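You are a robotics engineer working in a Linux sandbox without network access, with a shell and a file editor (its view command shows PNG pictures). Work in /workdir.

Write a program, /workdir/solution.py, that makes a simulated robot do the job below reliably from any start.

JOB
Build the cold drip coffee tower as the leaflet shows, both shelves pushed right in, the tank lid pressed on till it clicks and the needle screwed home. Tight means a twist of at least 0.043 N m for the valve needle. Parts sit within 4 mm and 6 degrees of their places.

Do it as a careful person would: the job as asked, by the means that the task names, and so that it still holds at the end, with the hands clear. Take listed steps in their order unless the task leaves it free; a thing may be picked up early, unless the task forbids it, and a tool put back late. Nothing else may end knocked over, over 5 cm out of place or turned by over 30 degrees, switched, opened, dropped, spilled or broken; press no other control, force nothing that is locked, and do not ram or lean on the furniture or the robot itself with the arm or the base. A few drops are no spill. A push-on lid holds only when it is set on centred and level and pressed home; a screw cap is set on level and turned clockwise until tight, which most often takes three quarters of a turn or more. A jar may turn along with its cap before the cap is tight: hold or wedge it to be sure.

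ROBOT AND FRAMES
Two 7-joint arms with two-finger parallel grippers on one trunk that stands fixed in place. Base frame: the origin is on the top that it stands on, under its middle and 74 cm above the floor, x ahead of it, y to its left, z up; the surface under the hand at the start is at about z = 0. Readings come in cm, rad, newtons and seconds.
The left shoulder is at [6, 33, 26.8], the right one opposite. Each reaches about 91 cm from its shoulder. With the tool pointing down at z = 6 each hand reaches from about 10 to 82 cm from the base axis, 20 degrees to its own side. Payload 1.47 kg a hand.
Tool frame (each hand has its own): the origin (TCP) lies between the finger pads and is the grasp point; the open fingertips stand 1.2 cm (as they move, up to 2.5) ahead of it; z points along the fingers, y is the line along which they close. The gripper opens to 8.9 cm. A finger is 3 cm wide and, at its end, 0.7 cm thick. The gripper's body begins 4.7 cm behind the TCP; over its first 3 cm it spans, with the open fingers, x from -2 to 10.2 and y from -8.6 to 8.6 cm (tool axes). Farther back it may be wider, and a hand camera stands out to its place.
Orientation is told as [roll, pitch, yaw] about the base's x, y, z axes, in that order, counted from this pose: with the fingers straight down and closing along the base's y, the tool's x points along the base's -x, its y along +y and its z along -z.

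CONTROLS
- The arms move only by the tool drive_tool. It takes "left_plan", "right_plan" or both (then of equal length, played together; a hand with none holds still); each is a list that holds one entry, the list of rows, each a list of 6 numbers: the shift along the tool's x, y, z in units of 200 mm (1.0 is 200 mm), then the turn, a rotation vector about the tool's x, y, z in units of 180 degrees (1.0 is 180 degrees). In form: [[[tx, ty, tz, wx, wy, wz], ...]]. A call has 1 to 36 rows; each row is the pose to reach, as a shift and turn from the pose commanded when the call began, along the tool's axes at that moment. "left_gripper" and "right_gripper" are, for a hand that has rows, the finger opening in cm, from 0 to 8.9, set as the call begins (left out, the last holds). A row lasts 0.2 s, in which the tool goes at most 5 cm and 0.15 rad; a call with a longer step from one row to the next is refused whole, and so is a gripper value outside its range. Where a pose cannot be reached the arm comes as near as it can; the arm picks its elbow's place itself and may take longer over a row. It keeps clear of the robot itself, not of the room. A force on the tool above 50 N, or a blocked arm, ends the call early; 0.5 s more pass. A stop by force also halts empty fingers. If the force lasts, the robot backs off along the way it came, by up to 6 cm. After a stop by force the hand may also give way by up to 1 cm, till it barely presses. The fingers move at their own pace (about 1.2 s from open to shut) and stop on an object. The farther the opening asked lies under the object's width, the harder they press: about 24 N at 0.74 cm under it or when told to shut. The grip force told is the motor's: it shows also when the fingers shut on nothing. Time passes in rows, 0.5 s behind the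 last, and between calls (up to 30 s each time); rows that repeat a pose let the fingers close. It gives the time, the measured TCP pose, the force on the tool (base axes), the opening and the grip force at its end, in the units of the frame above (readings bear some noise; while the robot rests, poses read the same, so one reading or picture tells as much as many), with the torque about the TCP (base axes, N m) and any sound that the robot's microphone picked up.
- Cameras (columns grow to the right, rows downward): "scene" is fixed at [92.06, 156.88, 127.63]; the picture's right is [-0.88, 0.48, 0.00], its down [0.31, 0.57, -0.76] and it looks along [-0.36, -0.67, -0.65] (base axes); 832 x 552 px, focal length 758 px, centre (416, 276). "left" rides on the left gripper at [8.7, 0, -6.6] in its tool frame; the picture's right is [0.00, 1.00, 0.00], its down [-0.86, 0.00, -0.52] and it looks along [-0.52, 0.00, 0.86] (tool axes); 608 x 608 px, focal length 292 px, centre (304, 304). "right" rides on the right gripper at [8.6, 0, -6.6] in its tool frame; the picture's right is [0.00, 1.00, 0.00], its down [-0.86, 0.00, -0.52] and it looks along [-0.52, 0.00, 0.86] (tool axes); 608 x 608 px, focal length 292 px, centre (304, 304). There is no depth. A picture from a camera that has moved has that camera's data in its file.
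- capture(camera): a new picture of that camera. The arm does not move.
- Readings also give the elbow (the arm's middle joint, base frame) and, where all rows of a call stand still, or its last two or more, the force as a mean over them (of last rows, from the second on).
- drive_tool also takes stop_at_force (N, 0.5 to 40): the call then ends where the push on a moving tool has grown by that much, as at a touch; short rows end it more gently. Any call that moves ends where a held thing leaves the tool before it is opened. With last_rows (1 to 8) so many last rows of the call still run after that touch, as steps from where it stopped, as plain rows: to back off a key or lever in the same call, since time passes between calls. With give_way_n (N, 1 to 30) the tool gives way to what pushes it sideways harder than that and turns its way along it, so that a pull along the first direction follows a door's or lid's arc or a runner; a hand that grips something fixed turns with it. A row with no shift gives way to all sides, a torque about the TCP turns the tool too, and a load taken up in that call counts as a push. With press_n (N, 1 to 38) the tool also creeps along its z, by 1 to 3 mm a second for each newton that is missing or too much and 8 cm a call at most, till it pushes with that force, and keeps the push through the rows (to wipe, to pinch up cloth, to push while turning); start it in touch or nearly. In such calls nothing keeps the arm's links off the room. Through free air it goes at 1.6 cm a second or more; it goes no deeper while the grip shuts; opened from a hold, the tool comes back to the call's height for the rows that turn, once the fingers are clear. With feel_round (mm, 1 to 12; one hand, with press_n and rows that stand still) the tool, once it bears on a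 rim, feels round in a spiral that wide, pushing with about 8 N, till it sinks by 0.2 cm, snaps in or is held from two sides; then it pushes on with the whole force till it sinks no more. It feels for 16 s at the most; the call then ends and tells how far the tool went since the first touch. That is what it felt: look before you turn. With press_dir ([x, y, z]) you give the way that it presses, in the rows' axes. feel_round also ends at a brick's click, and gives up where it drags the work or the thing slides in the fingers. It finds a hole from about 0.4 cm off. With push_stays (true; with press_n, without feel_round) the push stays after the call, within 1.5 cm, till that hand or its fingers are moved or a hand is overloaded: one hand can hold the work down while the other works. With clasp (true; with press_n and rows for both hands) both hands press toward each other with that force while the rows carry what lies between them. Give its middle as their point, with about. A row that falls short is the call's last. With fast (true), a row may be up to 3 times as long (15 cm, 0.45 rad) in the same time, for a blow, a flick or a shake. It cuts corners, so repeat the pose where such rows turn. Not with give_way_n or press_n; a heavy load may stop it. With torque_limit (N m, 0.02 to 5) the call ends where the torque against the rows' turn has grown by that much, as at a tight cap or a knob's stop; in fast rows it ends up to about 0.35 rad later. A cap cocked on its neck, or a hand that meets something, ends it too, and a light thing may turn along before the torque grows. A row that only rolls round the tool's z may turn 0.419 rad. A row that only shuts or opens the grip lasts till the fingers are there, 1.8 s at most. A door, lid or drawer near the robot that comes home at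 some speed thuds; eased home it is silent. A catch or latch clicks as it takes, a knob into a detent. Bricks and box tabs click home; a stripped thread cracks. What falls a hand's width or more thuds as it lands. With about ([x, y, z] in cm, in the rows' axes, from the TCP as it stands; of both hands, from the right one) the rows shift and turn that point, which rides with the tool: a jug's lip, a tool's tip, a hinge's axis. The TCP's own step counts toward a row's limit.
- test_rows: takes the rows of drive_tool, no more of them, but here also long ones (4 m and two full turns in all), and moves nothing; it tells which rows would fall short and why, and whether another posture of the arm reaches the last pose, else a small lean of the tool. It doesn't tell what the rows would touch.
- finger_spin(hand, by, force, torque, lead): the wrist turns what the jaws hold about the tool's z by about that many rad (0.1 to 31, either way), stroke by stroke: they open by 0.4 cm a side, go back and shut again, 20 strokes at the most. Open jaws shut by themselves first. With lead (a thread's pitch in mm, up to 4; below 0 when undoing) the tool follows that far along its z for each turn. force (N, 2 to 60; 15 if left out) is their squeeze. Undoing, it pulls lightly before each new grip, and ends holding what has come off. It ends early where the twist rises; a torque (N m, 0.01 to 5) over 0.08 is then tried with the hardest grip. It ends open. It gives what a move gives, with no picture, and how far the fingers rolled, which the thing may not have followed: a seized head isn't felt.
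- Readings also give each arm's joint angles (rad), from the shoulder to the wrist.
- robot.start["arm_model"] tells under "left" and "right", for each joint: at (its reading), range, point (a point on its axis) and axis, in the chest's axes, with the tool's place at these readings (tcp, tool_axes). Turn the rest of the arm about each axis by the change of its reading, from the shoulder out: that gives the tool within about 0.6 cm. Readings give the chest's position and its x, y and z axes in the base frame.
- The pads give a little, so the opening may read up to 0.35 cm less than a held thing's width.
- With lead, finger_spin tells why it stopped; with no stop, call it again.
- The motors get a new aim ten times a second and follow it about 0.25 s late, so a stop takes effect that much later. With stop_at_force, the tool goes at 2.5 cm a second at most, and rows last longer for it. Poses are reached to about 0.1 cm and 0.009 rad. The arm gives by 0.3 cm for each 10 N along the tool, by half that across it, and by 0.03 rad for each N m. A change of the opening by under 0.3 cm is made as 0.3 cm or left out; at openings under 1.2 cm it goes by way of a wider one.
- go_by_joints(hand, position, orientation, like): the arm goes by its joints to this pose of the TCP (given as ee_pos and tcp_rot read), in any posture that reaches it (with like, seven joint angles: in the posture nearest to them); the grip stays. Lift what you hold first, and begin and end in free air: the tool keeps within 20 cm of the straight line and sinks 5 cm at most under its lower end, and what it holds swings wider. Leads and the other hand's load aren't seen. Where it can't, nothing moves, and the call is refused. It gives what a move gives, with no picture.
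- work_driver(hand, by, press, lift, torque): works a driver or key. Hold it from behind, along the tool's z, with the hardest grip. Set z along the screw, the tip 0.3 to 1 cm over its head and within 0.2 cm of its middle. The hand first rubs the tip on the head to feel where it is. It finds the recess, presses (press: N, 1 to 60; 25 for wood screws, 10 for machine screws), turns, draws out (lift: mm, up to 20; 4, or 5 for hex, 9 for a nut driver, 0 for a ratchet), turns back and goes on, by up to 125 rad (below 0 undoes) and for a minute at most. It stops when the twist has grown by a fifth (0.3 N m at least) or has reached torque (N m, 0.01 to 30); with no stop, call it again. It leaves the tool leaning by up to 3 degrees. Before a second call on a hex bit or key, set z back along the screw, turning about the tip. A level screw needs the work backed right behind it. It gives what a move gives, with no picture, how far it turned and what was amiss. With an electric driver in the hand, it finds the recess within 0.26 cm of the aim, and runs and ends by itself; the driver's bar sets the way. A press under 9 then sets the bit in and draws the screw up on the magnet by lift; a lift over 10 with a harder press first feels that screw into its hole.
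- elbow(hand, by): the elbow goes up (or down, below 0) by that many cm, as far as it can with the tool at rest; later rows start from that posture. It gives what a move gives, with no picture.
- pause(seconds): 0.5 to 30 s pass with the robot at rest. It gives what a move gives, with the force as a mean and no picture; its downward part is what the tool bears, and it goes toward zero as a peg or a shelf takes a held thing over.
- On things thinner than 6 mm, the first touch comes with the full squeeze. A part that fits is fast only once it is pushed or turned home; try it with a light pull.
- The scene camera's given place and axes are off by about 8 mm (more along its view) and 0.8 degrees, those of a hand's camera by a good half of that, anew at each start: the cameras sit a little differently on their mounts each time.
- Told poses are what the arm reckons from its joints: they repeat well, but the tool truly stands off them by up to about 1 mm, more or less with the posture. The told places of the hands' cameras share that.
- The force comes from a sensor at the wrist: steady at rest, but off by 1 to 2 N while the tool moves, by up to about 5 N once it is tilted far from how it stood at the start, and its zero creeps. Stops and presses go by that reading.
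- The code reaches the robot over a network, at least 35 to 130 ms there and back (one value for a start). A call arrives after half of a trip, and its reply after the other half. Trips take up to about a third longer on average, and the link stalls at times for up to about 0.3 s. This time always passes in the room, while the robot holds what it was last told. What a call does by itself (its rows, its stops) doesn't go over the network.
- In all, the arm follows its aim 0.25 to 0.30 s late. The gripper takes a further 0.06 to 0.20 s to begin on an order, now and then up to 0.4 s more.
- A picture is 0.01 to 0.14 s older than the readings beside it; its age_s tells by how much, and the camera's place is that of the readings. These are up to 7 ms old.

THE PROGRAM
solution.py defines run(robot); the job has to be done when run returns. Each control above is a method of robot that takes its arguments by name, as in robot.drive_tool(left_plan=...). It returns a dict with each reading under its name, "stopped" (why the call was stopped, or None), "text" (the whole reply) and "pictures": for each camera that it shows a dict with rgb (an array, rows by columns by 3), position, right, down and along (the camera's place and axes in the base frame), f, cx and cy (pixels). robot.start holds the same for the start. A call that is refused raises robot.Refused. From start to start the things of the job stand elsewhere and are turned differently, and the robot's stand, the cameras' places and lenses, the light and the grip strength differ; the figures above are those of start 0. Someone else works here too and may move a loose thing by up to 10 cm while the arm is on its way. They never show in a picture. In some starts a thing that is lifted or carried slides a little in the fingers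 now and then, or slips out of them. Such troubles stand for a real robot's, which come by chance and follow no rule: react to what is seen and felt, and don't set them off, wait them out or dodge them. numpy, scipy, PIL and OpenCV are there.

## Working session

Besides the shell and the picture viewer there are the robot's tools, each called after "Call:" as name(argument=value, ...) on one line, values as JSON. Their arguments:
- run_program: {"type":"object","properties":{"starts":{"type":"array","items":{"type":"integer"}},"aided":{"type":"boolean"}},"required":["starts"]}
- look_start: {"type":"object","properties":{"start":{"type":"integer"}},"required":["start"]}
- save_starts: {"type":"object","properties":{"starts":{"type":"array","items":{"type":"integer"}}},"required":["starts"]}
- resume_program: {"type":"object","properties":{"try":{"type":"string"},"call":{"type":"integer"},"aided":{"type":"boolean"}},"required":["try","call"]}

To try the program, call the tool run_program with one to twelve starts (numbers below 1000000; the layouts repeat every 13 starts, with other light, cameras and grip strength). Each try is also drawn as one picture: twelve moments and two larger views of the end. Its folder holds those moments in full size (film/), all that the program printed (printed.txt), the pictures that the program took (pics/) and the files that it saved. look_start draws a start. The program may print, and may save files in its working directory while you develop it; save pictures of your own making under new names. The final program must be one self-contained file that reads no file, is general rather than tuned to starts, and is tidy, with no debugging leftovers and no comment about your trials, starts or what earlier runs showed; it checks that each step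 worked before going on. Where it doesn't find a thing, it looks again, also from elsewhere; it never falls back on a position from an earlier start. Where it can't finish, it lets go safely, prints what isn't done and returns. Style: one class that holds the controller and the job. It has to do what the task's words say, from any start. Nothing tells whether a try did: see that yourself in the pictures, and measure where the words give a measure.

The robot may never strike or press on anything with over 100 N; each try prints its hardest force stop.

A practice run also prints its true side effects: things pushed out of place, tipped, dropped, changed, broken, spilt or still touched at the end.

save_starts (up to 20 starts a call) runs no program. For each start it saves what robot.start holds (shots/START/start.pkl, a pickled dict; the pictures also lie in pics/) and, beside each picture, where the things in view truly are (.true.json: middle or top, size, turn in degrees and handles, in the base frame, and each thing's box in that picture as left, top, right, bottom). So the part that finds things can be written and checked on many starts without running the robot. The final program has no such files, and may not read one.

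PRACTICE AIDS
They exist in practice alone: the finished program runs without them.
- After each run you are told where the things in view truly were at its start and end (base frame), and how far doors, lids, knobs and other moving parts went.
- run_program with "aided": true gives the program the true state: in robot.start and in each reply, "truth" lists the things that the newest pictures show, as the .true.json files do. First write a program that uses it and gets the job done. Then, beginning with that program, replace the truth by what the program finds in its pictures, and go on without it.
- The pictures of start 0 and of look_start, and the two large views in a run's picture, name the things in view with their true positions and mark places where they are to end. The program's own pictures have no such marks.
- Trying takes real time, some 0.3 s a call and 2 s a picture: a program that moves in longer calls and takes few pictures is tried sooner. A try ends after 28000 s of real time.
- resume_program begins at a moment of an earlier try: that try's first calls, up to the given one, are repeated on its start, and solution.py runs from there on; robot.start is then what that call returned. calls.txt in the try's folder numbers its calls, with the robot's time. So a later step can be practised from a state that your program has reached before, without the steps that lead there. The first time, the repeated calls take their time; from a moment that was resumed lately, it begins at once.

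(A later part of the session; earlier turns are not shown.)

```bash
cd /workdir; sed -n 1,430p dev/job.py
```

```text
from contextlib import suppress

from see import *

# Width between the pads, and the height of the fingertips over the part's foot.
GRIPS = {"carafe": (5.76, 4.4), "ring": (5.76, 0.88), "collar": (5.18, 0.95), "glass": (4.96, 4.5),
         "basket": (5.34, 2.2), "plate": (1.3, 1.05), "nozzle": (5.18, 1.25), "tank": (5.76, 4.2),
         "lid": (5.78, 0.78), "base": (3.4, 1.2), "upright": (1.2, 20.7), "shelf": (2.78, 0.28), "needle": (2.36, 0)}
COLLAR_SQUEEZE = 3.6
UPRIGHTS = {"first upright": 5.2, "second upright": -5.2}
SHELVES = {"lower shelf": 10.67, "upper shelf": 22.2}
# What each round part sits on, and how deep it goes in there.
SEATS = {"carafe": ("base", 1.78), "ring": ("carafe", 0.8), "collar": ("lower shelf", 0.8), "glass": ("collar", 1.6),
         "basket": ("glass", 3.0), "plate": ("basket", 0.6), "nozzle": ("upper shelf", 1.15), "tank": ("nozzle", 1.1),
         "lid": ("tank", 0.7), "needle": ("lid", 6.4)}
ORDER = ["carafe", "ring", *UPRIGHTS, "lower shelf", "collar", "glass", "basket", "plate", "upper shelf", "nozzle",
         "tank", "lid", "needle"]
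# The ring is sought last, since the basket's rim looks much like it.
LOOSE = [*SHELVES, *sorted(SEATS, key="ring".__eq__)]
# The needle is tight at 0.043 N m; the strokes go on till the wrist reads well over that.
LEAST_TWIST, AMPLE_TWIST = 0.048, 0.055


def aimed(point, yaw, lean, seen):
    """The tool pose whose camera has a point at the place `seen` in its own frame."""
    pose = tool_pose((0, 0, 0), yaw, lean)
    return shifted(pose, np.asarray(point) - apply(pose @ CAMERA, seen))


def grasps_of(kind):
    """Tool poses in a part's own frame, each with its cost."""
    width, tips = GRIPS[kind]
    back = frame((0, 0, -tip_length(COLLAR_SQUEEZE if kind == "collar" else width)))
    if kind == "upright":
        return [(tool_pose(UP * tips, yaw) @ back, 0) for yaw in (np.pi / 2, -np.pi / 2)]
    if kind == "shelf":
        return [(tool_pose((0, y, tips + up), side * np.pi / 2, -side * lean) @ back, cost - side) for side in (1, -1)
                for lean, y, up, cost in ((0.1, -5.2, 0, 1), (0.3, -5.2, 0.27, 8), (-0.4, -4.7, 0.42, 16), (-0.75, -4.7, 0.85, 20))]
    if kind == "needle":
        return [(tool_pose(UP * 7.75, np.pi, -angle) @ back @ frame((0.5, 0, deep)), cost)
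                for angle, deep, cost in ((0.55, 0.48, 1), (0.8, 0.6, 0), (1.05, 0.76, 1), (1.3, 0.95, 2), (1.55, 0.8, 4))]
    if kind == "base":
        return [(tool_pose((0, y, tips + 1.2 * abs(lean)), yaw, lean) @ back, 10 * abs(lean))
                for lean in (0, 0.3, -0.3) for y in (4.3, -4.3) for yaw in (0, np.pi)]
    grasps = []
    for lean in (0, 0.2, 0.4, -0.25, -0.5):
        # A leaning finger's low corner has to clear a ledge under the grip.
        aside = 1.05 if kind == "collar" and lean >= 0 else 0.7 * np.sign(lean) * (kind in ("plate", "nozzle"))
        rise = 0.8 * abs(lean) * (kind in ("plate", "nozzle"))
        grasps += [(tool_pose(UP * (tips + rise), yaw, lean) @ back @ frame((aside, 0, 0)), 25 * abs(lean)) for yaw in TURNS]
    return grasps


def has_fallen(name, pose):
    return kind_of(name) in FALLS and pose[2, 2] < 0.9


def girth(kind):
    return 2 * SHAPES[kind][1][0][5]


def righted(kind, hold):
    """The most nearly upright pose on the table to which the hand can turn a fallen part, if any."""
    balls, square = hand_balls(girth(kind)), standing((0, 0, 0), np.arctan2(hold[1, 0], hold[1, 1]))
    falls = (0, 85, -85) if height_of(kind) > 3 else (40, -40, 55, -55, 70, -70, 80, -80)
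    for fall in falls * int(abs(hold[1, 2]) < 0.7):
        rest = resting(kind, fall) @ square
        if min(apply(rest @ np.linalg.inv(hold), balls[:, :3])[:, 2] - balls[:, 3]) > 0.15:
            return rest
    return None


def righting_grasps(kind, pose):
    """Grasps of a fallen part across its waist, leaning toward its top so that it can be turned up.

    Where that leaves no room, a tall part can be taken by its ends and laid down elsewhere.
    """
    waist, pointing, grasps = apply(pose, waist_of(kind)), np.arctan2(pose[1, 2], pose[0, 2]), []
    corner, tip = waist - UP * min(waist[2] - 0.25, 1.3), tip_length(COLLAR_SQUEEZE if kind == "collar" else girth(kind))
    for bearing in TURNS if pose[2, 2] < -0.99 else [pointing]:
        for lean in (1.2, 1.1, 0.95, 0.8, 0.4, 0.1, -0.1, -0.45, -0.6):
            tool = tool_pose(corner, bearing + np.pi * (lean < 0), lean) @ frame((1.5 * np.sign(lean), 0, -tip))
            rest = righted(kind, np.linalg.inv(tool) @ pose)
            if rest is not None:
                grasps.append((tool, 12 * np.arccos(rest[2, 2]) + abs(lean - 0.95)))
    if 3 < height_of(kind) < FULL_OPEN and abs(pose[2, 2]) < 0.3:
        middle, back = apply(pose, UP * height_of(kind) / 2) * [1, 1, 0], frame((0, 0, -tip_length(height_of(kind))))
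        grasps += [(tool_pose(middle + UP * (0.3 + 1.5 * abs(lean)), pointing + side * np.pi / 2, lean) @ back, 25 + 9 * abs(lean))
                   for side in (1, -1) for lean in (0, 0.4, -0.4)]
    return [(np.linalg.inv(pose) @ tool, cost) for tool, cost in grasps]


def balls_round(name):
    """Spheres that cover a thing, in its own frame."""
    balls = []
    for x, y, low, high, half_x, half_y, _ in SHAPES[kind_of(name)][1]:
        radius = min(half_x, half_y, max((high - low) / 2, 1.0))
        along = [np.linspace(-half + radius, half - radius, int(np.ceil(half / radius))) if half > radius else [0]
                 for half in (half_x, half_y, (high - low) / 2)]
        balls += [(x + i, y + j, (low + high) / 2 + k, 1.1 * radius) for i in along[0] for j in along[1] for k in along[2]]
    return np.array(balls)


class Job(See):
    def __init__(self, robot):
        super().__init__(robot)
        self.built = ["base"]
        self.ways_out = []
        self.table = None
        self.width, self.lay = 0.0, None
        self.mark_room()

    def note(self, *a):
        pass

    # ---- finding things ----

    def reach_to(self, points, hand=None):
        """How far points lie from the axis of an arm."""
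        return np.linalg.norm(np.asarray(points)[..., :2] - self.chains[hand or self.hand]["points"][0, :2], axis=-1)

    def view_point(self, point, distance, lowest, yaws=TURNS, costs=np.zeros(12)):
        """Looks at a point from about that distance, with the TCP no lower than `lowest`."""
        options = [(aimed(point, yaw, lean, distance * unit((0, -0.25, 1))), cost + 2 * abs(lean - 0.3))
                   for yaw, cost in zip(yaws, costs) for lean in (-0.3, 0, 0.2, 0.4, 0.6, 0.8, 1.0)]
        poses = np.array([shifted(pose, UP * max(0, lowest - pose[2, 3])) for pose, _ in options])
        targets = point + UP + 2.5 * np.array([heading(angle) for angle in TURNS[::2]])
        rays = np.linspace(targets, (poses @ CAMERA)[:, None, :3, 3], 30)[4:]
        screened = (distance_to(self.obstacles(["leaflet"]), rays) < 0).any(axis=0).mean(axis=1)
        costs = np.array([cost for _, cost in options]) + 8 * screened + 0.5 * np.maximum(0, 20 - self.reach_to(poses[:, :3, 3]))
        try:
            self.go(poses[:, None], FULL_OPEN, costs=costs, least=2.5)
        except RuntimeError:
            return []
        return [self.look()]

    def other_yaws(self):
        """Yaws that show a thing from another side than the hand sees it now."""
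        return yaw_of(self.aim) + np.pi + TURNS[3:10]

    def find(self, name, views, near=None, least=0.3):
        merit, pose = self.search(views, name, near)
        self.note("search", name, merit, pose)
        if merit > least:
            self.things[name] = pose
            self.astray.pop(name, None)
        return merit > least

    def recognise(self, views, name, near=None):
        """The merit and the pose of the likeliest way in which a thing stands or lies on the table."""
        finds = [(self.search(views, name, near, fall), fall) for fall in (0, *FALLS.get(kind_of(name), ()))]
        self.note("recognise", name, *[f"{fall}:{merit:.2f}" for (merit, _), fall in finds])
        return max(((merit * (0.87 if fall == 180 else 1), pose) for (merit, pose), fall in finds), key=lambda find: find[0])

    def free_slots(self, name):
        """The poses in which an upright can stand in the parts block."""
        slots = [self.things["block"] @ standing((x, 0, 0.6), yaw) for yaw in (0, np.pi) for x in RACK_SLOTS]
        others = [self.things[other] for other in UPRIGHTS if other != name and other in self.things]
        return [slot for slot in slots if all(apart(slot, other) > 2 for other in others)]

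    def in_berth(self, views, name, last):
        """Tells whether a part has dropped into its place on the tower or in the parts block, and notes where."""
        berths = self.free_slots(name)[:2] if name in UPRIGHTS else []
        if name in ORDER and ORDER.index(name) == len(self.built) - 1:
            berths.append(self.place_of(name))
        for berth in [berth for berth in berths if apart(berth, frame(last)) < 8]:
            inside, colours, _ = probes(kind_of(name))
            points = apply(berth @ np.linalg.inv(resting(kind_of(name))), inside)
            pose, _, found = self.fit(views, name, berth, [0.3, 0.3, 0.4, 0, 0, 0])
            self.note("berth", name, found, [np.mean(self.sample(view, "labels", points) == colours) for view in views])
            if found > 0.55 and (name in CLEAR or any(np.mean(self.sample(view, "labels", points) == colours) > 0.5 for view in views)):
                self.things[name] = pose
                return True
        return False

    def hunt(self, name, last):
        """Looks for a thing round the place where it last was, then all over the table."""
        self.things.pop(name, None)
        self.astray[name], close, best = last, 26 + height_of("rack" if name == "block" else name), (0.0, None)
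        middle = self.things["base"][:3, 3] if "base" in self.things else last
        around = [middle + radius * heading(angle) for radius in (22, 48) for angle in TURNS[1::2]]
        spots = [(last, close + 10), (last, 50)] + [(spot, 50) for spot in sorted(around, key=lambda spot: np.linalg.norm(spot - last))]
        for count, (spot, distance) in enumerate(spots):
            views = self.view_point(spot, distance, 0.7 * distance, self.other_yaws() if count == 1 else TURNS)
            if count < 2 and self.in_berth(views, name, last):
                break
            merit, pose = self.recognise(views, name)
            if merit > 0.2:
                views += self.view_point(pose[:3, 3], close, 0.7 * close, self.other_yaws())
                best = max(best, self.recognise(views, name, pose[:3, 3]), key=lambda find: find[0])
            if best[0] > max(0.28, 0.45 - 0.05 * count):
                self.things[name] = best[1]
                break
        else:
            raise RuntimeError(f"the {name} is nowhere to be seen")
        self.note("hunted", name, self.things[name])
        del self.astray[name]

    def calibrate(self, views):
        """Measures the base together with the camera's place on the hand."""
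        for reach in (1.5, 0.5):
            self.things["base"], self.mounts[self.hand], found = self.fit(
                views, "base", self.things["base"], ON_TABLE, reach, mount_slack=np.repeat([0.5, 0.01], 3))
        self.note("calibrated", found, self.things["base"], self.mounts[self.hand][:3, 3])
        return found > 0.6

    def swap_hands(self):
        self.hand = HANDS[self.hand == "left"]

    def park(self):
        """Takes the arm up and out of the other arm's way."""
        shoulder = self.chains[self.hand]["points"][0]
        options = [(tool_pose(shoulder * [1, 1, 0] + 41 * UP + radius * heading(bearing), bearing + turn),
                    0.2 * (35 - radius) + 4 * abs(bearing - 0.8 * np.sign(shoulder[1])))
                   for bearing in np.arange(-0.8, 0.9, 0.2) for radius in (27, 35) for turn in (2, 3, 4)]
        self.go([[pose] for pose, _ in options], FULL_OPEN, costs=np.array([cost for _, cost in options]), least=4)

    def survey(self):
        """Finds all things; the arm nearer to the base is to build."""
        views, scene = [], self.look("scene")
        self.find("leaflet", [scene], least=0.2)
        self.mark_room()
        for self.hand in HANDS:
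            self.line(shifted(self.aim, UP * (42 - self.aim[2, 3])))
        for self.hand, side in zip(HANDS, (1, -1)):
            poses = [aimed((36 - inward / 2, side * (30 - inward), 0), side * np.pi / 2, 0.54, (0, 0, 54)) for inward in (0, 6, 12)]
            self.go([[pose] for pose in poses], FULL_OPEN, costs=np.array([0, 2, 4]))
            views.append(self.look())
        for name in ("rack", "base"):
            self.find(name, views)
        if "base" not in self.things:
            self.hunt("base", np.array([40.0, 0, 0]))
        self.mark_room()
        base = self.things["base"][:3, 3]
        self.hand = HANDS[int(base[1] > 0)]
        self.park()
        self.swap_hands()
        views = [view for view in views if view["hand"] == self.hand]
        for angle in TURNS[::2]:
            views += self.view_point(base + 30 * heading(angle), 50, 36)
        self.calibrate(views)
        if "leaflet" in self.things or self.find("leaflet", [scene, *views], least=0.2):
            views += self.view_point(self.things["leaflet"][:3, 3], 50, 36)
            self.find("leaflet", [scene, *views], self.things["leaflet"][:3, 3])
            self.mark_room()
        for name in [name for name in ["rack", *LOOSE] if not self.find(name, views)]:
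            self.hunt(name, base)
        self.mark_room()
        feet = [pose[:3, 3] for pose in self.things.values()] + [chain["points"][0] for chain in self.chains.values()]
        self.table = ConvexHull(np.array(feet)[:, :2]).equations
        self.things["block"] = self.things.pop("rack")
        for name, x in zip(UPRIGHTS, RACK_SLOTS):
            self.things[name] = self.things["block"] @ frame((x, 0, 0.6))
        return views

    def measure_base(self, views=()):
        """Measures the base from close by on all sides, and settles which side is its front."""
        for _ in range(3):
            close, aside = [], np.array([0, -0.3, 0.3, -0.6, 0.6])
            for yaw in TURNS[::3]:
                close += self.view_point(self.things["base"][:3, 3] + 2.6 * UP, 22, 11, yaw + aside, 3 * np.abs(aside))
            if self.find("base", close, self.things["base"][:3, 3]) and self.calibrate([*views, *close]):
                return self.choose_front()
            views = ()
            self.hunt("base", self.things["base"][:3, 3])
        raise RuntimeError("the base could not be measured")

    def refit(self, view, name, slack, reach=0.3, least=0.35):
        """Measures a thing anew near its known place; gives the share of its edges seen, or 0 if it is not there."""
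        before = self.things[name]
        pose, _, found = self.fit([view], name, before, slack, reach)
        self.note("refit", name, found, pose[:3, 3] - before[:3, 3], pose)
        if found < least:
            return 0.0
        self.things[name] = pose
        return found

    # ---- handling ----

    def settle(self, goal):
        """Drives to a pose; gives the correction for what the arm still stood off it."""
        self.line(goal, hold=2)
        error = goal @ np.linalg.inv(self.measured())
        self.line(error @ goal, hold=2)
        return error

    def back_out(self):
        while self.ways_out:
            with suppress(OutOfReach):
                self.line(self.ways_out.pop(), step=2)

    def let_go(self, opening):
        self.things[self.held] = self.measured() @ self.hold
        self.held, self.load = None, np.zeros((0, 4))
        self.grip(min(opening, FULL_OPEN))

    def locate(self, name, least=0.42):
        """Measures a part that is to be picked; tells whether it was as expected, and else finds it anew."""
        view, pose = self.look(), self.things[name]
        fallen = has_fallen(name, pose)
        turned, raised = fallen or name not in SEATS or name == "needle", pose[2, 3] > 0.7 and not fallen
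        found = self.refit(view, name, [1, 1, 0.5 * raised, 0, 0, 0.1 * turned], 0.5, 0.25 if fallen else least)
        if found < 0.7 and name in FLAT and not raised and abs(pose[2, 2]) > 0.99:
            flipped = standing(pose[:3, 3] * [1, 1, 0]) @ resting(name, 0 if fallen else 180)
            flipped, _, better = self.fit([view], name, flipped, ON_TABLE)
            self.note("flipped", better)
            if better > max(found + 0.2, 0.6):
                self.things[name] = flipped
                self.back_out()
                return False
        if not found:
            self.back_out()
            if name in UPRIGHTS:
                self.follow_block()
            self.hunt(name, pose[:3, 3] * [1, 1, 0])
        return found > 0

    def follow_block(self):
        """Finds the parts block anew, and with it the uprights that stand in it."""
        before = self.things["block"]
        try:
            self.hunt("block", before[:3, 3])
        finally:
            change = self.things.setdefault("block", before) @ np.linalg.inv(before)
        for name in UPRIGHTS:
            if name in self.things and apart(self.things[name], before) < 6:
                self.things[name] = change @ self.things[name]

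    def is_gripping(self, name):
        """Tells whether the shut fingers have the part between them; the soft collar shows by the force alone."""
        if name == "collar":
            return self.reading("gripper_force") > 3.5
        return abs(self.reading("opening") - self.width) < 0.5

    def grasp(self, name, onward=()):
        """Shuts the fingers on a part, in a posture from which it can be moved by those offsets; gives the grasp."""
        kind = kind_of(name)
        for _ in range(5):
            if name in self.astray:
                self.hunt(name, self.astray[name])
            fallen = has_fallen(name, self.things[name])
            grasps, costs = zip(*(righting_grasps(kind, self.things[name]) if fallen else grasps_of(kind)))
            opening, lift = FULL_OPEN if fallen else GRIPS[kind][0] + 2.2, UP * (6 if name in UPRIGHTS and not fallen else 9)
            self.grip(opening)
            routes = [[shifted(self.things[name] @ grasp, offset) for offset in (lift, lift / 2, 0 * lift, *onward)]
                      for grasp in grasps]
            on_tower = name in SEATS and apart(self.things[name], self.things["base"]) < 3
            near, least = ([name, *self.neighbours(name)], -0.5) if on_tower else ([name], 0.3)
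            grasp = grasps[self.go(routes, opening, near, np.array(costs), least)]
            self.width = (height_of(kind) if abs(grasp[2, 1]) > 0.7 else girth(kind)) if fallen else GRIPS[kind][0]
            if not self.locate(name):
                continue
            self.ways_out = [shifted(self.things[name] @ grasp, lift)]
            self.line(shifted(self.things[name] @ grasp, UP * 4))
            blocked = self.line(self.things[name] @ grasp, step=0.5, hold=2, stop_at_force=6)
            if name not in UPRIGHTS and not fallen and not self.locate(name, 0.27):
                continue
            miss = (self.measured() - self.things[name] @ grasp)[:3, 3]
            if np.abs(miss[:2]).max() > 0.15 and not blocked:
                self.line(self.things[name] @ grasp, step=0.5, hold=2)
            if abs(miss[2]) < 0.25:
                self.grip(COLLAR_SQUEEZE if name == "collar" else 0)
                self.note("grip", name, self.reading("opening"), self.reading("gripper_force"), miss)
                if self.is_gripping(name):
                    return grasp
            self.note("missed", name, miss, self.reading("opening"))
            self.grip(opening)
            self.back_out()
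            if name != "base":
                self.astray[name] = self.things[name][:3, 3] * [1, 1, 0]
        raise RuntimeError("it could not be gripped")

    def pick(self, name):
        grasp, balls = self.grasp(name), balls_round(name)
        pose = self.things.pop(name)
        hold = np.linalg.inv(self.measured()) @ pose
        self.lay = shifted(pose, apply(pose, UP * height_of(name) / 2) * [-1, -1, 0]) if has_fallen(name, pose) else None
        self.held, self.hold = name, shifted(hold, (0, -(hold @ grasp)[1, 3], 0))
        self.load = np.c_[apply(self.hold, balls[:, :3]), balls[:, 3]]
        self.line(shifted(self.aim, UP * 2.5), step=0.4)
        self.back_out()
        if not self.is_gripping(name):
            self.lose()

    def check_hold(self, view):
        """Measures how the held thing sits in the fingers, where it may have slid."""
        tool, opening = view["tool"], float(self.reading("opening"))
        if not self.is_gripping(self.held):
            self.lose()
        squash = np.diag([1, opening / GRIPS["collar"][0] if self.held == "collar" else 1, 1, 1])
        expected, hanging, thin = tool @ squash @ self.hold, self.held in UPRIGHTS, self.held == "needle"

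        def change_within(slack, reach, drop=0.0):
            pose, _, found = self.fit([view], self.held, shifted(expected, -drop * UP), slack, reach, tool)
            change = np.linalg.inv(tool) @ pose @ np.linalg.inv(expected) @ tool
            self.note("hold", self.held, found, change[:3, 3], np.degrees(Rotation.from_matrix(change[:3, :3]).as_rotvec()))
            return found - 0.06 * drop, change

        firm_found, firm = change_within([0.3, 0.05, 0.15 if thin else 0.005, 0.01, 0.1 if hanging else 0.002, 0.01], 0.3)
        slid_found, slid = max((change_within([0.5, 0.05, 0.005 if hanging else 0.5, 0.01, 0.1, 0.01], 0.7, drop)
                                for drop in ((0, 0.8, 1.6) if self.held in (*CLEAR, "basket") else [0])), key=lambda find: find[0])
        plain = not thin and (abs(slid[2, 3]) > 0.2 or abs(slid[0, 2]) > 0.045)
        if max(firm_found, slid_found) < 0.35:
            raise RuntimeError("it does not sit in the fingers as it should")
        self.hold = (slid if slid_found > firm_found + (0.04 if plain else 0.22) else firm) @ self.hold

    def lower(self, place, depth, stride=0.11):
        """Lowers the held thing into a place, feeling round for the way in."""
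        goal = place @ np.linalg.inv(self.hold)
        self.line(shifted(goal, UP * (self.aim[2, 3] - goal[2, 3])))
        self.ways_out.append(self.aim)
        self.line(shifted(goal, UP * (depth + 3)))
        if self.line(shifted(goal, UP * (depth + 0.35)), step=0.4, stop_at_force=4):
            raise RuntimeError("something is in its way")
        goal = self.settle(shifted(goal, UP * (depth + 0.35))) @ goal
        for x, y in ((0, 0), (1, 0), (-1, 0), (0, 1), (0, -1), (2, 0), (-2, 0)):
            aside = stride * apply(standing((0, 0, 0), yaw_of(goal)), (x, y, 0))
            self.line(shifted(goal, aside + UP * (depth + 0.35)), step=0.5)
            # A needle whose point is off hangs aslant, so its head comes back over the hole on the way down.
            self.line(shifted(goal, aside * (self.held != "needle") - 0.4 * UP), step=0.1, stop_at_force=3)
            high = (self.measured() @ self.hold)[2, 3] - place[2, 3]
            self.note("lowered", (x, y), high, self.reading("ft_force"))
            if high < {"upright": 0.8, "collar": 0.55}.get(kind_of(self.held), min(0.35, depth / 2)):
                return
            self.line(shifted(goal, aside + UP * (depth + 0.35)), step=0.5)
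        raise RuntimeError("it does not go in")

    def feel_slide(self, spot):
        """Touches the held thing down on a level spot, which tells how far it has slid down in the fingers."""
        goal = spot @ np.linalg.inv(self.hold)
```

```bash
cd /workdir; sed -n 430,840p dev/job.py
```

```text
        goal = spot @ np.linalg.inv(self.hold)
        self.line(shifted(self.aim, UP * (goal[2, 3] + 3.5 - self.aim[2, 3])), step=1)
        self.line(shifted(goal, 3.5 * UP))
        self.line(shifted(goal, -1.0 * UP), step=0.15, stop_at_force=3)
        pose = self.measured() @ self.hold
        self.note("felt", pose[2, 3] - spot[2, 3])
        self.hold = np.linalg.inv(self.measured()) @ shifted(pose, UP * (spot[2, 3] - pose[2, 3]))
        self.line(shifted(self.aim, 3 * UP))

    def table_spots(self, middle, spacing):
        """Points of a grid round `middle` that are surely on the table."""
        spots = middle * [1, 1, 0] + spacing * np.array([(i, j, 0) for i in range(-12, 13) for j in range(-12, 13)])
        return spots[(spots[:, :2] @ self.table[:, :2].T + self.table[:, 2]).max(axis=1) < 1]

    def set_down(self, builder, site=None):
        """Puts the held part on a free spot that the building arm reaches well, away from the tower's site."""
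        site = self.things["base"][:3, 3] if site is None else site
        name, spots = self.held, self.table_spots(site, 3.5)
        if name in UPRIGHTS:
            return self.plant(name, "block")
        faults = [np.abs(self.reach_to(spots, builder) - 42) - 10, self.reach_to(spots) - 62,
                  32 - self.reach_to(spots, HANDS[builder == "left"]), 24 - np.linalg.norm(spots, axis=1),
                  22 - np.linalg.norm(spots - site, axis=1), 2 * (9 - distance_to(self.obstacles(), spots + UP))]
        costs = 0.1 * (np.maximum(faults, 0) ** 2).sum(axis=0)
        best = np.argsort(costs)[:12]
        rest = resting(kind_of(name)) if self.lay is None else righted(name, self.hold)
        rest = self.lay if rest is None else rest
        places = [standing(spots[i], yaw) @ rest for i in best for yaw in TURNS[::2]]
        routes = [[shifted(place @ np.linalg.inv(self.hold), UP * z) for z in (9, 4, 0)] for place in places]
        index = self.go(routes, FULL_OPEN, costs=np.repeat(costs[best], 6), least=1.5)
        self.ways_out = [self.aim]
        self.line(routes[index][1])
        self.line(shifted(routes[index][2], -0.4 * UP), step=0.25, stop_at_force=3)
        self.let_go(self.width + 2)
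        self.things[name] = places[index]
        self.back_out()
        if has_fallen(name, rest):
            self.astray[name] = places[index][:3, 3] * [1, 1, 0]

    def fetch(self, name):
        """The other arm brings over a part that the building arm cannot take."""
        builder = self.hand
        self.park()
        self.swap_hands()
        try:
            self.pick(name)
            self.set_down(builder)
        finally:
            self.back_out()
            self.park()
            self.hand = builder

    # ---- the base ----

    def make_room(self):
        """Slides the base outward if it stands too near the arm to build on; tells whether it did."""
        base = self.things["base"]
        if self.reach_to(base[:3, 3]) > 27:
            return False
        balls, options = balls_round("base"), []
        for spot in self.table_spots(base[:3, 3], 1.5):
            swept = apply(base, balls[:, :3]) + np.linspace(0.3, 1, 6)[:, None, None] * (spot - base[:3, 3])
            blocking, cost = [], 0.2 * np.linalg.norm(spot - base[:3, 3]) + 0.5 * max(0, 33 - self.reach_to(spot))
            for name, pose in self.things.items():
                shape = self.solids_of(name, pose)
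                near = distance_to(shape, spot + 2 * UP) < (0 if name in ORDER[:2] and not has_fallen(name, pose) else 11)
                if name != "base" and (near or distance_to(shape, swept).min() < 2.8):
                    blocking.append(name)
            if self.reach_to(spot) > 27.5 and set(blocking) <= set(LOOSE):
                options.append((cost + 3 * len(blocking), blocking, spot))
        if not options:
            return False
        _, blocking, spot = min(options, key=lambda option: option[0])
        self.note("site", spot, blocking)
        for name in blocking:
            self.pick(name)
            self.set_down(self.hand, spot)
        self.drag_base(spot)
        return True

    def drag_base(self, spot):
        """Takes the base by the wall of its hollow and slides it to a spot, bearing part of its weight."""
        way = spot - self.things["base"][:3, 3]
        self.grasp("base", [way / 3, 2 * way / 3, way, way + 9 * UP])
        start, rise, free = self.aim, 0.3, self.reading("ft_force")
        if np.linalg.norm(self.things["base"][:3, 3] + way - spot) < 1:
            self.line(shifted(start, rise * UP))
            for share in np.linspace(0, 1, int(np.linalg.norm(way) / 2) + 2)[1:]:
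                blocked = self.line(shifted(start, share * way + rise * UP), step=0.3, stop_at_force=20)
                drag = self.reading("ft_force") - free
                self.note("drag", share, rise, drag, blocked)
                if blocked or np.linalg.norm(drag) > 20:
                    break
                rise = np.clip(rise + 0.02 * (drag[2] + 5), 0.2, 0.8)
        self.things["base"] = shifted(self.things["base"], (self.measured() - start)[:3, 3] * [1, 1, 0])
        self.grip(GRIPS["base"][0] + 1.5)
        self.ways_out = [shifted(self.aim, 9 * UP)]
        self.back_out()
        self.locate("base")

    def shelf_route(self, base, name, hold):
        goal = base @ frame(UP * SHELVES[name]) @ np.linalg.inv(hold)
        return [shifted(goal, -out * base[:3, 1]) for out in (9, 4.5, 0)]

    def choose_front(self):
        """The base is the same from both sides: the front is where the shelves go in with most room."""
        sides = [self.things["base"] @ standing((0, 0, 0), yaw) for yaw in (0, np.pi)]
        hold = np.linalg.inv(grasps_of("shelf")[0][0])
        for base in sorted(sides, key=lambda side: abs(self.reach_to(apply(side, (0, -10, 0))) - 45)):
            try:
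                for name in SHELVES:
                    self.choose([self.shelf_route(base, name, hold)], GRIPS["shelf"][0], UPRIGHTS)
            except RuntimeError:
                continue
            self.things["base"] = base
            return
        raise RuntimeError("the shelves cannot be pushed in from either side")

    # ---- building ----

    def line_up(self, places, depth, top, back, near):
        """Goes to where the held thing and its support are seen together; gives the best of some places."""
        routes = []
        for place in places:
            goal = place @ np.linalg.inv(self.hold)
            above = shifted(goal, UP * (top + 3 - place[2, 3]))
            routes.append([shifted(above, -back * heading(yaw_of(goal))), above, shifted(goal, UP * depth), goal])
        place = places[self.go(routes, float(self.reading("opening")), near, least=-0.5)]
        self.ways_out = [self.aim]
        view = self.look()
        self.check_hold(view)
        return place, view

    def check_support(self, view, name, slack):
        """Measures the part that the hand is lined up with, from elsewhere if need be."""
        if self.refit(view, name, slack):
            return
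        lined_up, opening, self.ways_out = self.aim, float(self.reading("opening")), []
        if self.seen_in_place(name, slack):
            self.go([[lined_up]], opening, [name], least=-0.5)
            self.ways_out = [self.aim]
            return
        if self.built == ["base"]:
            self.measure_base()
        raise RuntimeError(f"the {name} is not where it was")

    def neighbours(self, name):
        """The parts of the tower that the hand has to come close to with this one."""
        if name == "needle":
            return ["tank", "lid"]
        return [part for part in self.built if part not in UPRIGHTS or name == "collar"]

    def place_of(self, name):
        """Where a part belongs, going by the part that bears it."""
        if name in SEATS:
            support, depth = SEATS[name]
            return frame(self.things[support][:3, 3] + UP * (height_of(support) - depth))
        return self.things["base"] @ frame((UPRIGHTS[name], 0, 0.9) if name in UPRIGHTS else UP * SHELVES[name])

    def is_placed(self, name):
        return name in self.things and np.abs(self.things[name] - self.place_of(name))[:3, 3].max() < 0.35

    def stack(self, name):
        """Sets a round part into the one below it; the needle is let go a little short of its thread."""
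        (support, depth), short = SEATS[name], 1.1 * (name == "needle")
        between = name in ("collar", "glass", "basket", "plate", "nozzle")
        if name == "collar" and abs(self.hold[0, 2]) > 0.15:
            raise OutOfReach("it needs another grip")
        yaws = yaw_of(self.things["base"]) - yaw_of(np.linalg.inv(self.hold)) + TURNS[::6 if between else 1]
        top = max(self.things[part][2, 3] + height_of(part) for part in self.built)
        place, view = self.line_up([standing(self.place_of(name)[:3, 3] + short * UP, yaw) for yaw in yaws],
                                   depth - short, top, 0 if short else 6, self.neighbours(name))
        self.check_support(view, support, [0.15, 0.15, 0, 0, 0, 0])
        place[:3, 3] = self.place_of(name)[:3, 3]
        self.lower(shifted(place, short * UP), depth - short, 0.3 if short else 0.11)
        self.let_go(self.width + 1.0)
        self.things[name] = place
        self.back_out()

    def seen_in_place(self, name, slack):
        """Measures a part of the tower from new viewpoints; tells whether it is there."""
        top = self.things[name][:3, 3] + UP * height_of(name)
        return any(self.refit(view, name, slack) for yaws in (TURNS[:6], TURNS[6:])
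                   for view in self.view_point(top, 26, top[2] + 4, yaws))

    def check_seat(self, name):
        slack = {"upright": [0.2, 0.2, 0.3, 0, 0, 0.02], "shelf": [0.1, 0.3, 0.05, 0, 0, 0.02]}.get(kind_of(name), [0.3, 0.3, 0.3, 0, 0, 0])
        if not self.refit(self.look(), name, slack) and not self.seen_in_place(name, slack):
            self.astray[name] = self.things.pop(name)[:3, 3] * [1, 1, 0]
            raise RuntimeError("it is not to be seen in its place")
        if not self.is_placed(name):
            raise RuntimeError("it does not sit right")

    def plant(self, name, support="base"):
        """Stands an upright in its slot of the base, or back in the parts block."""
        places = [self.place_of(name)] if support == "base" else self.free_slots(name)
        place, view = self.line_up(places, 1.7, height_of(support), 0, [support, "carafe", "ring"])
        slot = np.linalg.inv(self.things[support]) @ place
        self.check_support(view, support, [0.05, 0.05, 0, 0, 0, 0.002])
        try:
            self.lower(self.things[support] @ slot, 1.7)
        except RuntimeError:
            if self.held:
                self.feel_slide(self.things[support] @ slot @ frame((0, 2.6, 1.7)))
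            raise
        self.let_go(self.width + 1.8)
        self.things[name], self.ways_out = self.things[support] @ slot, []
        self.line(self.aim @ frame(-7 * UP))

    def slide(self, name):
        """Pushes a shelf into the slots of the uprights, a little higher or lower where it sticks."""
        base = self.things["base"]
        inward = base[:3, 1]
        route = self.shelf_route(base, name, self.hold)
        if route[0][:3, 2] @ inward < 0:
            raise OutOfReach("it needs another grip")
        self.go([route], GRIPS["shelf"][0], self.built)
        self.check_hold(self.look())
        out, _, goal = self.shelf_route(base, name, self.hold)
        self.line(shifted(goal, -6.8 * inward))
        self.ways_out = [out]
        if self.line(shifted(goal, -4.3 * inward), step=0.3, stop_at_force=4):
            raise RuntimeError("it does not go between the uprights")
        error = self.settle(shifted(goal, -4.3 * inward))
        for rise in (0, 0.08, -0.08, 0.16, -0.16):
            goal = error @ self.shelf_route(base, name, self.hold)[-1]
            self.line(shifted(self.aim, UP * (goal[2, 3] + rise - self.aim[2, 3])))
            self.line(shifted(goal, rise * UP + 0.25 * inward), step=0.12, stop_at_force=4)
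            self.check_hold(self.look())
            self.note("slid", rise, (np.linalg.inv(base) @ self.measured() @ self.hold)[:3, 3], self.reading("ft_force") @ base[:3, :3])
            if (np.linalg.inv(base) @ self.measured() @ self.hold)[1, 3] > -0.1:
                break
            self.line(shifted(self.aim, -0.8 * inward), step=0.2)
        else:
            raise RuntimeError("it sticks in the slots")
        self.let_go(4.5)
        self.things[name], self.ways_out = base @ frame(UP * (SHELVES[name] - 0.03)), []
        self.line(shifted(self.aim, 1.5 * UP - 5 * inward))

    def clicked(self):
        return "snap" in self.sounds or "click" in self.sounds

    def press_lid(self):
        """Presses the lid on with the shut fingers, harder each time, till it has clicked."""
        if self.clicked():
            return
        self.grip(0)
        touches = [tool_pose(self.things["lid"][:3, 3] + UP * (1.6 + tip_length(0)), yaw) for yaw in TURNS]
        touch = touches[self.go([[shifted(pose, 3 * UP), pose] for pose in touches], 0, ["lid"])]
        self.ways_out = [self.aim]
        self.line(shifted(touch, 0.7 * UP))
        self.line(shifted(touch, -0.6 * UP), step=0.1, stop_at_force=3)
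        for force in (10, 16, 22, 30, 38):
            if not self.clicked():
                self.call("drive_tool", **{f"{self.hand}_plan": [[[0] * 6] * 4]}, press_n=force)
        self.aims[self.hand] = self.measured()
        self.back_out()
        if not self.clicked():
            raise RuntimeError("it did not click")

    def measure_needle(self):
        """Measures the needle's head, starting from the lid, which may have shifted with its shelf."""
        view = self.look()
        if self.refit(view, "lid", [0.5, 0.5, 0, 0, 0, 0], 0.8):
            self.things["needle"][:2, 3] = self.things["lid"][:2, 3]
        self.check_support(view, "needle", [0.1, 0.1, 0.3, 0, 0, 0])

    def screw_needle(self):
        """Screws the needle home in short strokes, pressing so that the tank holds against the twist."""
        self.grip(4.0)
        level = self.things["lid"][2, 3] + 1.6 + 0.9 + tip_length(GRIPS["needle"][0])
        axis = self.things["needle"][:3, 3] * [1, 1, 0] + UP * level
        routes = [[tool_pose(axis + 3 * UP, yaw)] + [tool_pose(axis, yaw + turn) for turn in (0, 0.7, 0, -0.7)] for yaw in TURNS]
        yaw = TURNS[self.go(routes, 4.0, ["needle", "lid"])]
        self.ways_out = [self.aim]
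        self.measure_needle()
        axis[:2] = self.things["needle"][:2, 3]
        if self.line(tool_pose(axis, yaw), step=0.3, stop_at_force=4):
            raise RuntimeError("the fingers do not go round its head")
        aside, inward, seated, twists = np.zeros(3), self.things["base"][:3, 1], False, [0.0]
        for _ in range(45):
            self.line(tool_pose(axis, yaw + 0.7))
            if abs(self.grip(0) - GRIPS["needle"][0]) > 0.45:
                self.grip(3.6)
                raise RuntimeError("its head is not between the fingers")
            self.line(tool_pose(axis + aside - UP * (0.8 if seated else 0.35), yaw - 0.7), hold=3)
            push, twist = self.reading("ft_force"), self.reading("torque")[2]
            self.line(tool_pose(axis + aside, yaw - 0.7), opening=3.6, hold=3)
            push, twist = push - self.reading("ft_force"), twist - self.reading("torque")[2]
            self.note("stroke", seated, aside @ self.things["base"][:3, :3], push @ self.things["base"][:3, :3], twist)
            twists += [twist] * seated
            if np.mean(twists[-2:]) > AMPLE_TWIST or len(twists) > 7:
                break
            seated = bool(twist > 0.028)
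            # The hand is kept bearing lightly inward, so that the strokes do not work the shelf out.
            aside = np.clip(aside + 0.04 * (push + 0.4 * inward) * [1, 1, 0], -0.25, 0.25)
        self.back_out()
        home = self.things["needle"][2, 3] = self.things["lid"][2, 3] + 1.6 - 7.0
        self.measure_needle()
        if self.things["needle"][2, 3] > home + 0.35:
            raise RuntimeError("it is not home")
        if np.convolve(twists, (0.5, 0.5)).max() < LEAST_TWIST:
            raise RuntimeError("it did not come tight")

    def shelf_is_in(self, name):
        """Looks from the front at whether a shelf is right in."""
        base, yaws = self.things["base"], TURNS
        for _ in range(3):
            views = self.view_point(apply(base, (0, -3.5, SHELVES[name])), 27, SHELVES[name] + 3, yaws)
            if views and self.refit(views[0], name, [0.2, 0.4, 0.02, 0, 0, 0.05]):
                place = np.linalg.inv(base) @ self.things[name]
                self.note("shelf", name, place)
                return place[1, 3] - 5.2 * abs(yaw_of(place)) > -0.22
            yaws = self.other_yaws()
        return False

    def push_shelves(self):
        """Takes a shelf that has worked loose by its tab, which squares it, and pushes it back in."""
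        base = self.things["base"]
        inward = base[:3, 1]
        for name, level in SHELVES.items():
            if self.shelf_is_in(name):
                continue
            self.grip(4.5)
            grasps = [base @ tool_pose((0, -3.8, level + 0.9), side * np.pi / 2, -side * lean)
                      @ frame((1.5 * side, 0, -tip_length(GRIPS["shelf"][0]))) for side in (1, -1) for lean in (0.4, 0.6, 0.85)]
            grasp = grasps[self.go([[shifted(pose, UP - 4 * inward), pose] for pose in grasps], 4.5, [name])]
            self.ways_out = [self.aim]
            if not self.line(grasp, step=0.5, hold=2, stop_at_force=4):
                self.grip(0)
                self.line(shifted(grasp, 0.6 * inward), step=0.1, stop_at_force=5)
                self.grip(4.5)
            self.back_out()
            if not self.shelf_is_in(name):
                raise RuntimeError(f"the {name} is not right in")

    def assemble(self, name):
        """Takes a part to its place; after a mishap it looks again, takes a new grip or seeks the part."""
        for attempt in range(9):
            try:
                if name in self.astray:
                    self.hunt(name, self.astray[name])
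                if not self.is_placed(name):
                    if not self.held:
                        self.pick(name)
                    if self.lay is not None and name in SEATS:
                        self.set_down(self.hand)
                        continue
                    (self.stack if name in SEATS else self.plant if name in UPRIGHTS else self.slide)(name)
                self.check_seat(name)
                self.built.append(name)
                return
            except RuntimeError as trouble:
                print(f"{name}: {trouble}")
                hopeless = isinstance(trouble, OutOfReach) and (self.held is None or name not in UPRIGHTS)
            try:
                self.back_out()
                if self.held and (hopeless or attempt % 2):
                    self.set_down(self.hand)
                elif not self.held and hopeless and attempt % 2 and name in self.things:
                    self.fetch(name)
            except RuntimeError as trouble:
                print(f"{name}: {trouble}")
        raise RuntimeError(f"the {name} is not in its place")

    def persist(self, subject, step):
        """Does a step, anew after a mishap."""
        for _ in range(3):
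            try:
                for name, last in list(self.astray.items()):
                    self.hunt(name, last)
                return step()
            except RuntimeError as trouble:
                print(f"{subject}: {trouble}")
            self.back_out()
            if self.held:
                self.set_down(self.hand)
        raise RuntimeError(f"the work on the {subject} failed")

    def build(self):
        views = self.survey()
        for _ in range(3):
            if not self.persist("base", self.make_room):
                break
            views = []
        self.measure_base(views)
        for name in ORDER:
            self.sounds = ""
            self.assemble(name)
            if name == "lid":
                self.persist(name, self.press_lid)
        self.persist("needle", self.screw_needle)
        self.persist("shelves", self.push_shelves)

    def put_away(self):
        """Puts down what the hand still holds and takes it clear."""
        for step in (self.back_out, lambda: self.held and self.set_down(self.hand), self.park):
            try:
                step()
            except (RuntimeError, self.robot.Refused) as trouble:
                print(f"clearing away: {trouble}")

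    def work(self):
        try:
            self.build()
            print("The tower is built.")
        except (RuntimeError, self.robot.Refused) as trouble:
            missing = [name for name in ORDER if name not in self.built]
            print(f"Not finished: {trouble}. Parts not in place: {', '.join(missing) or 'none'}.")
        self.put_away()
```

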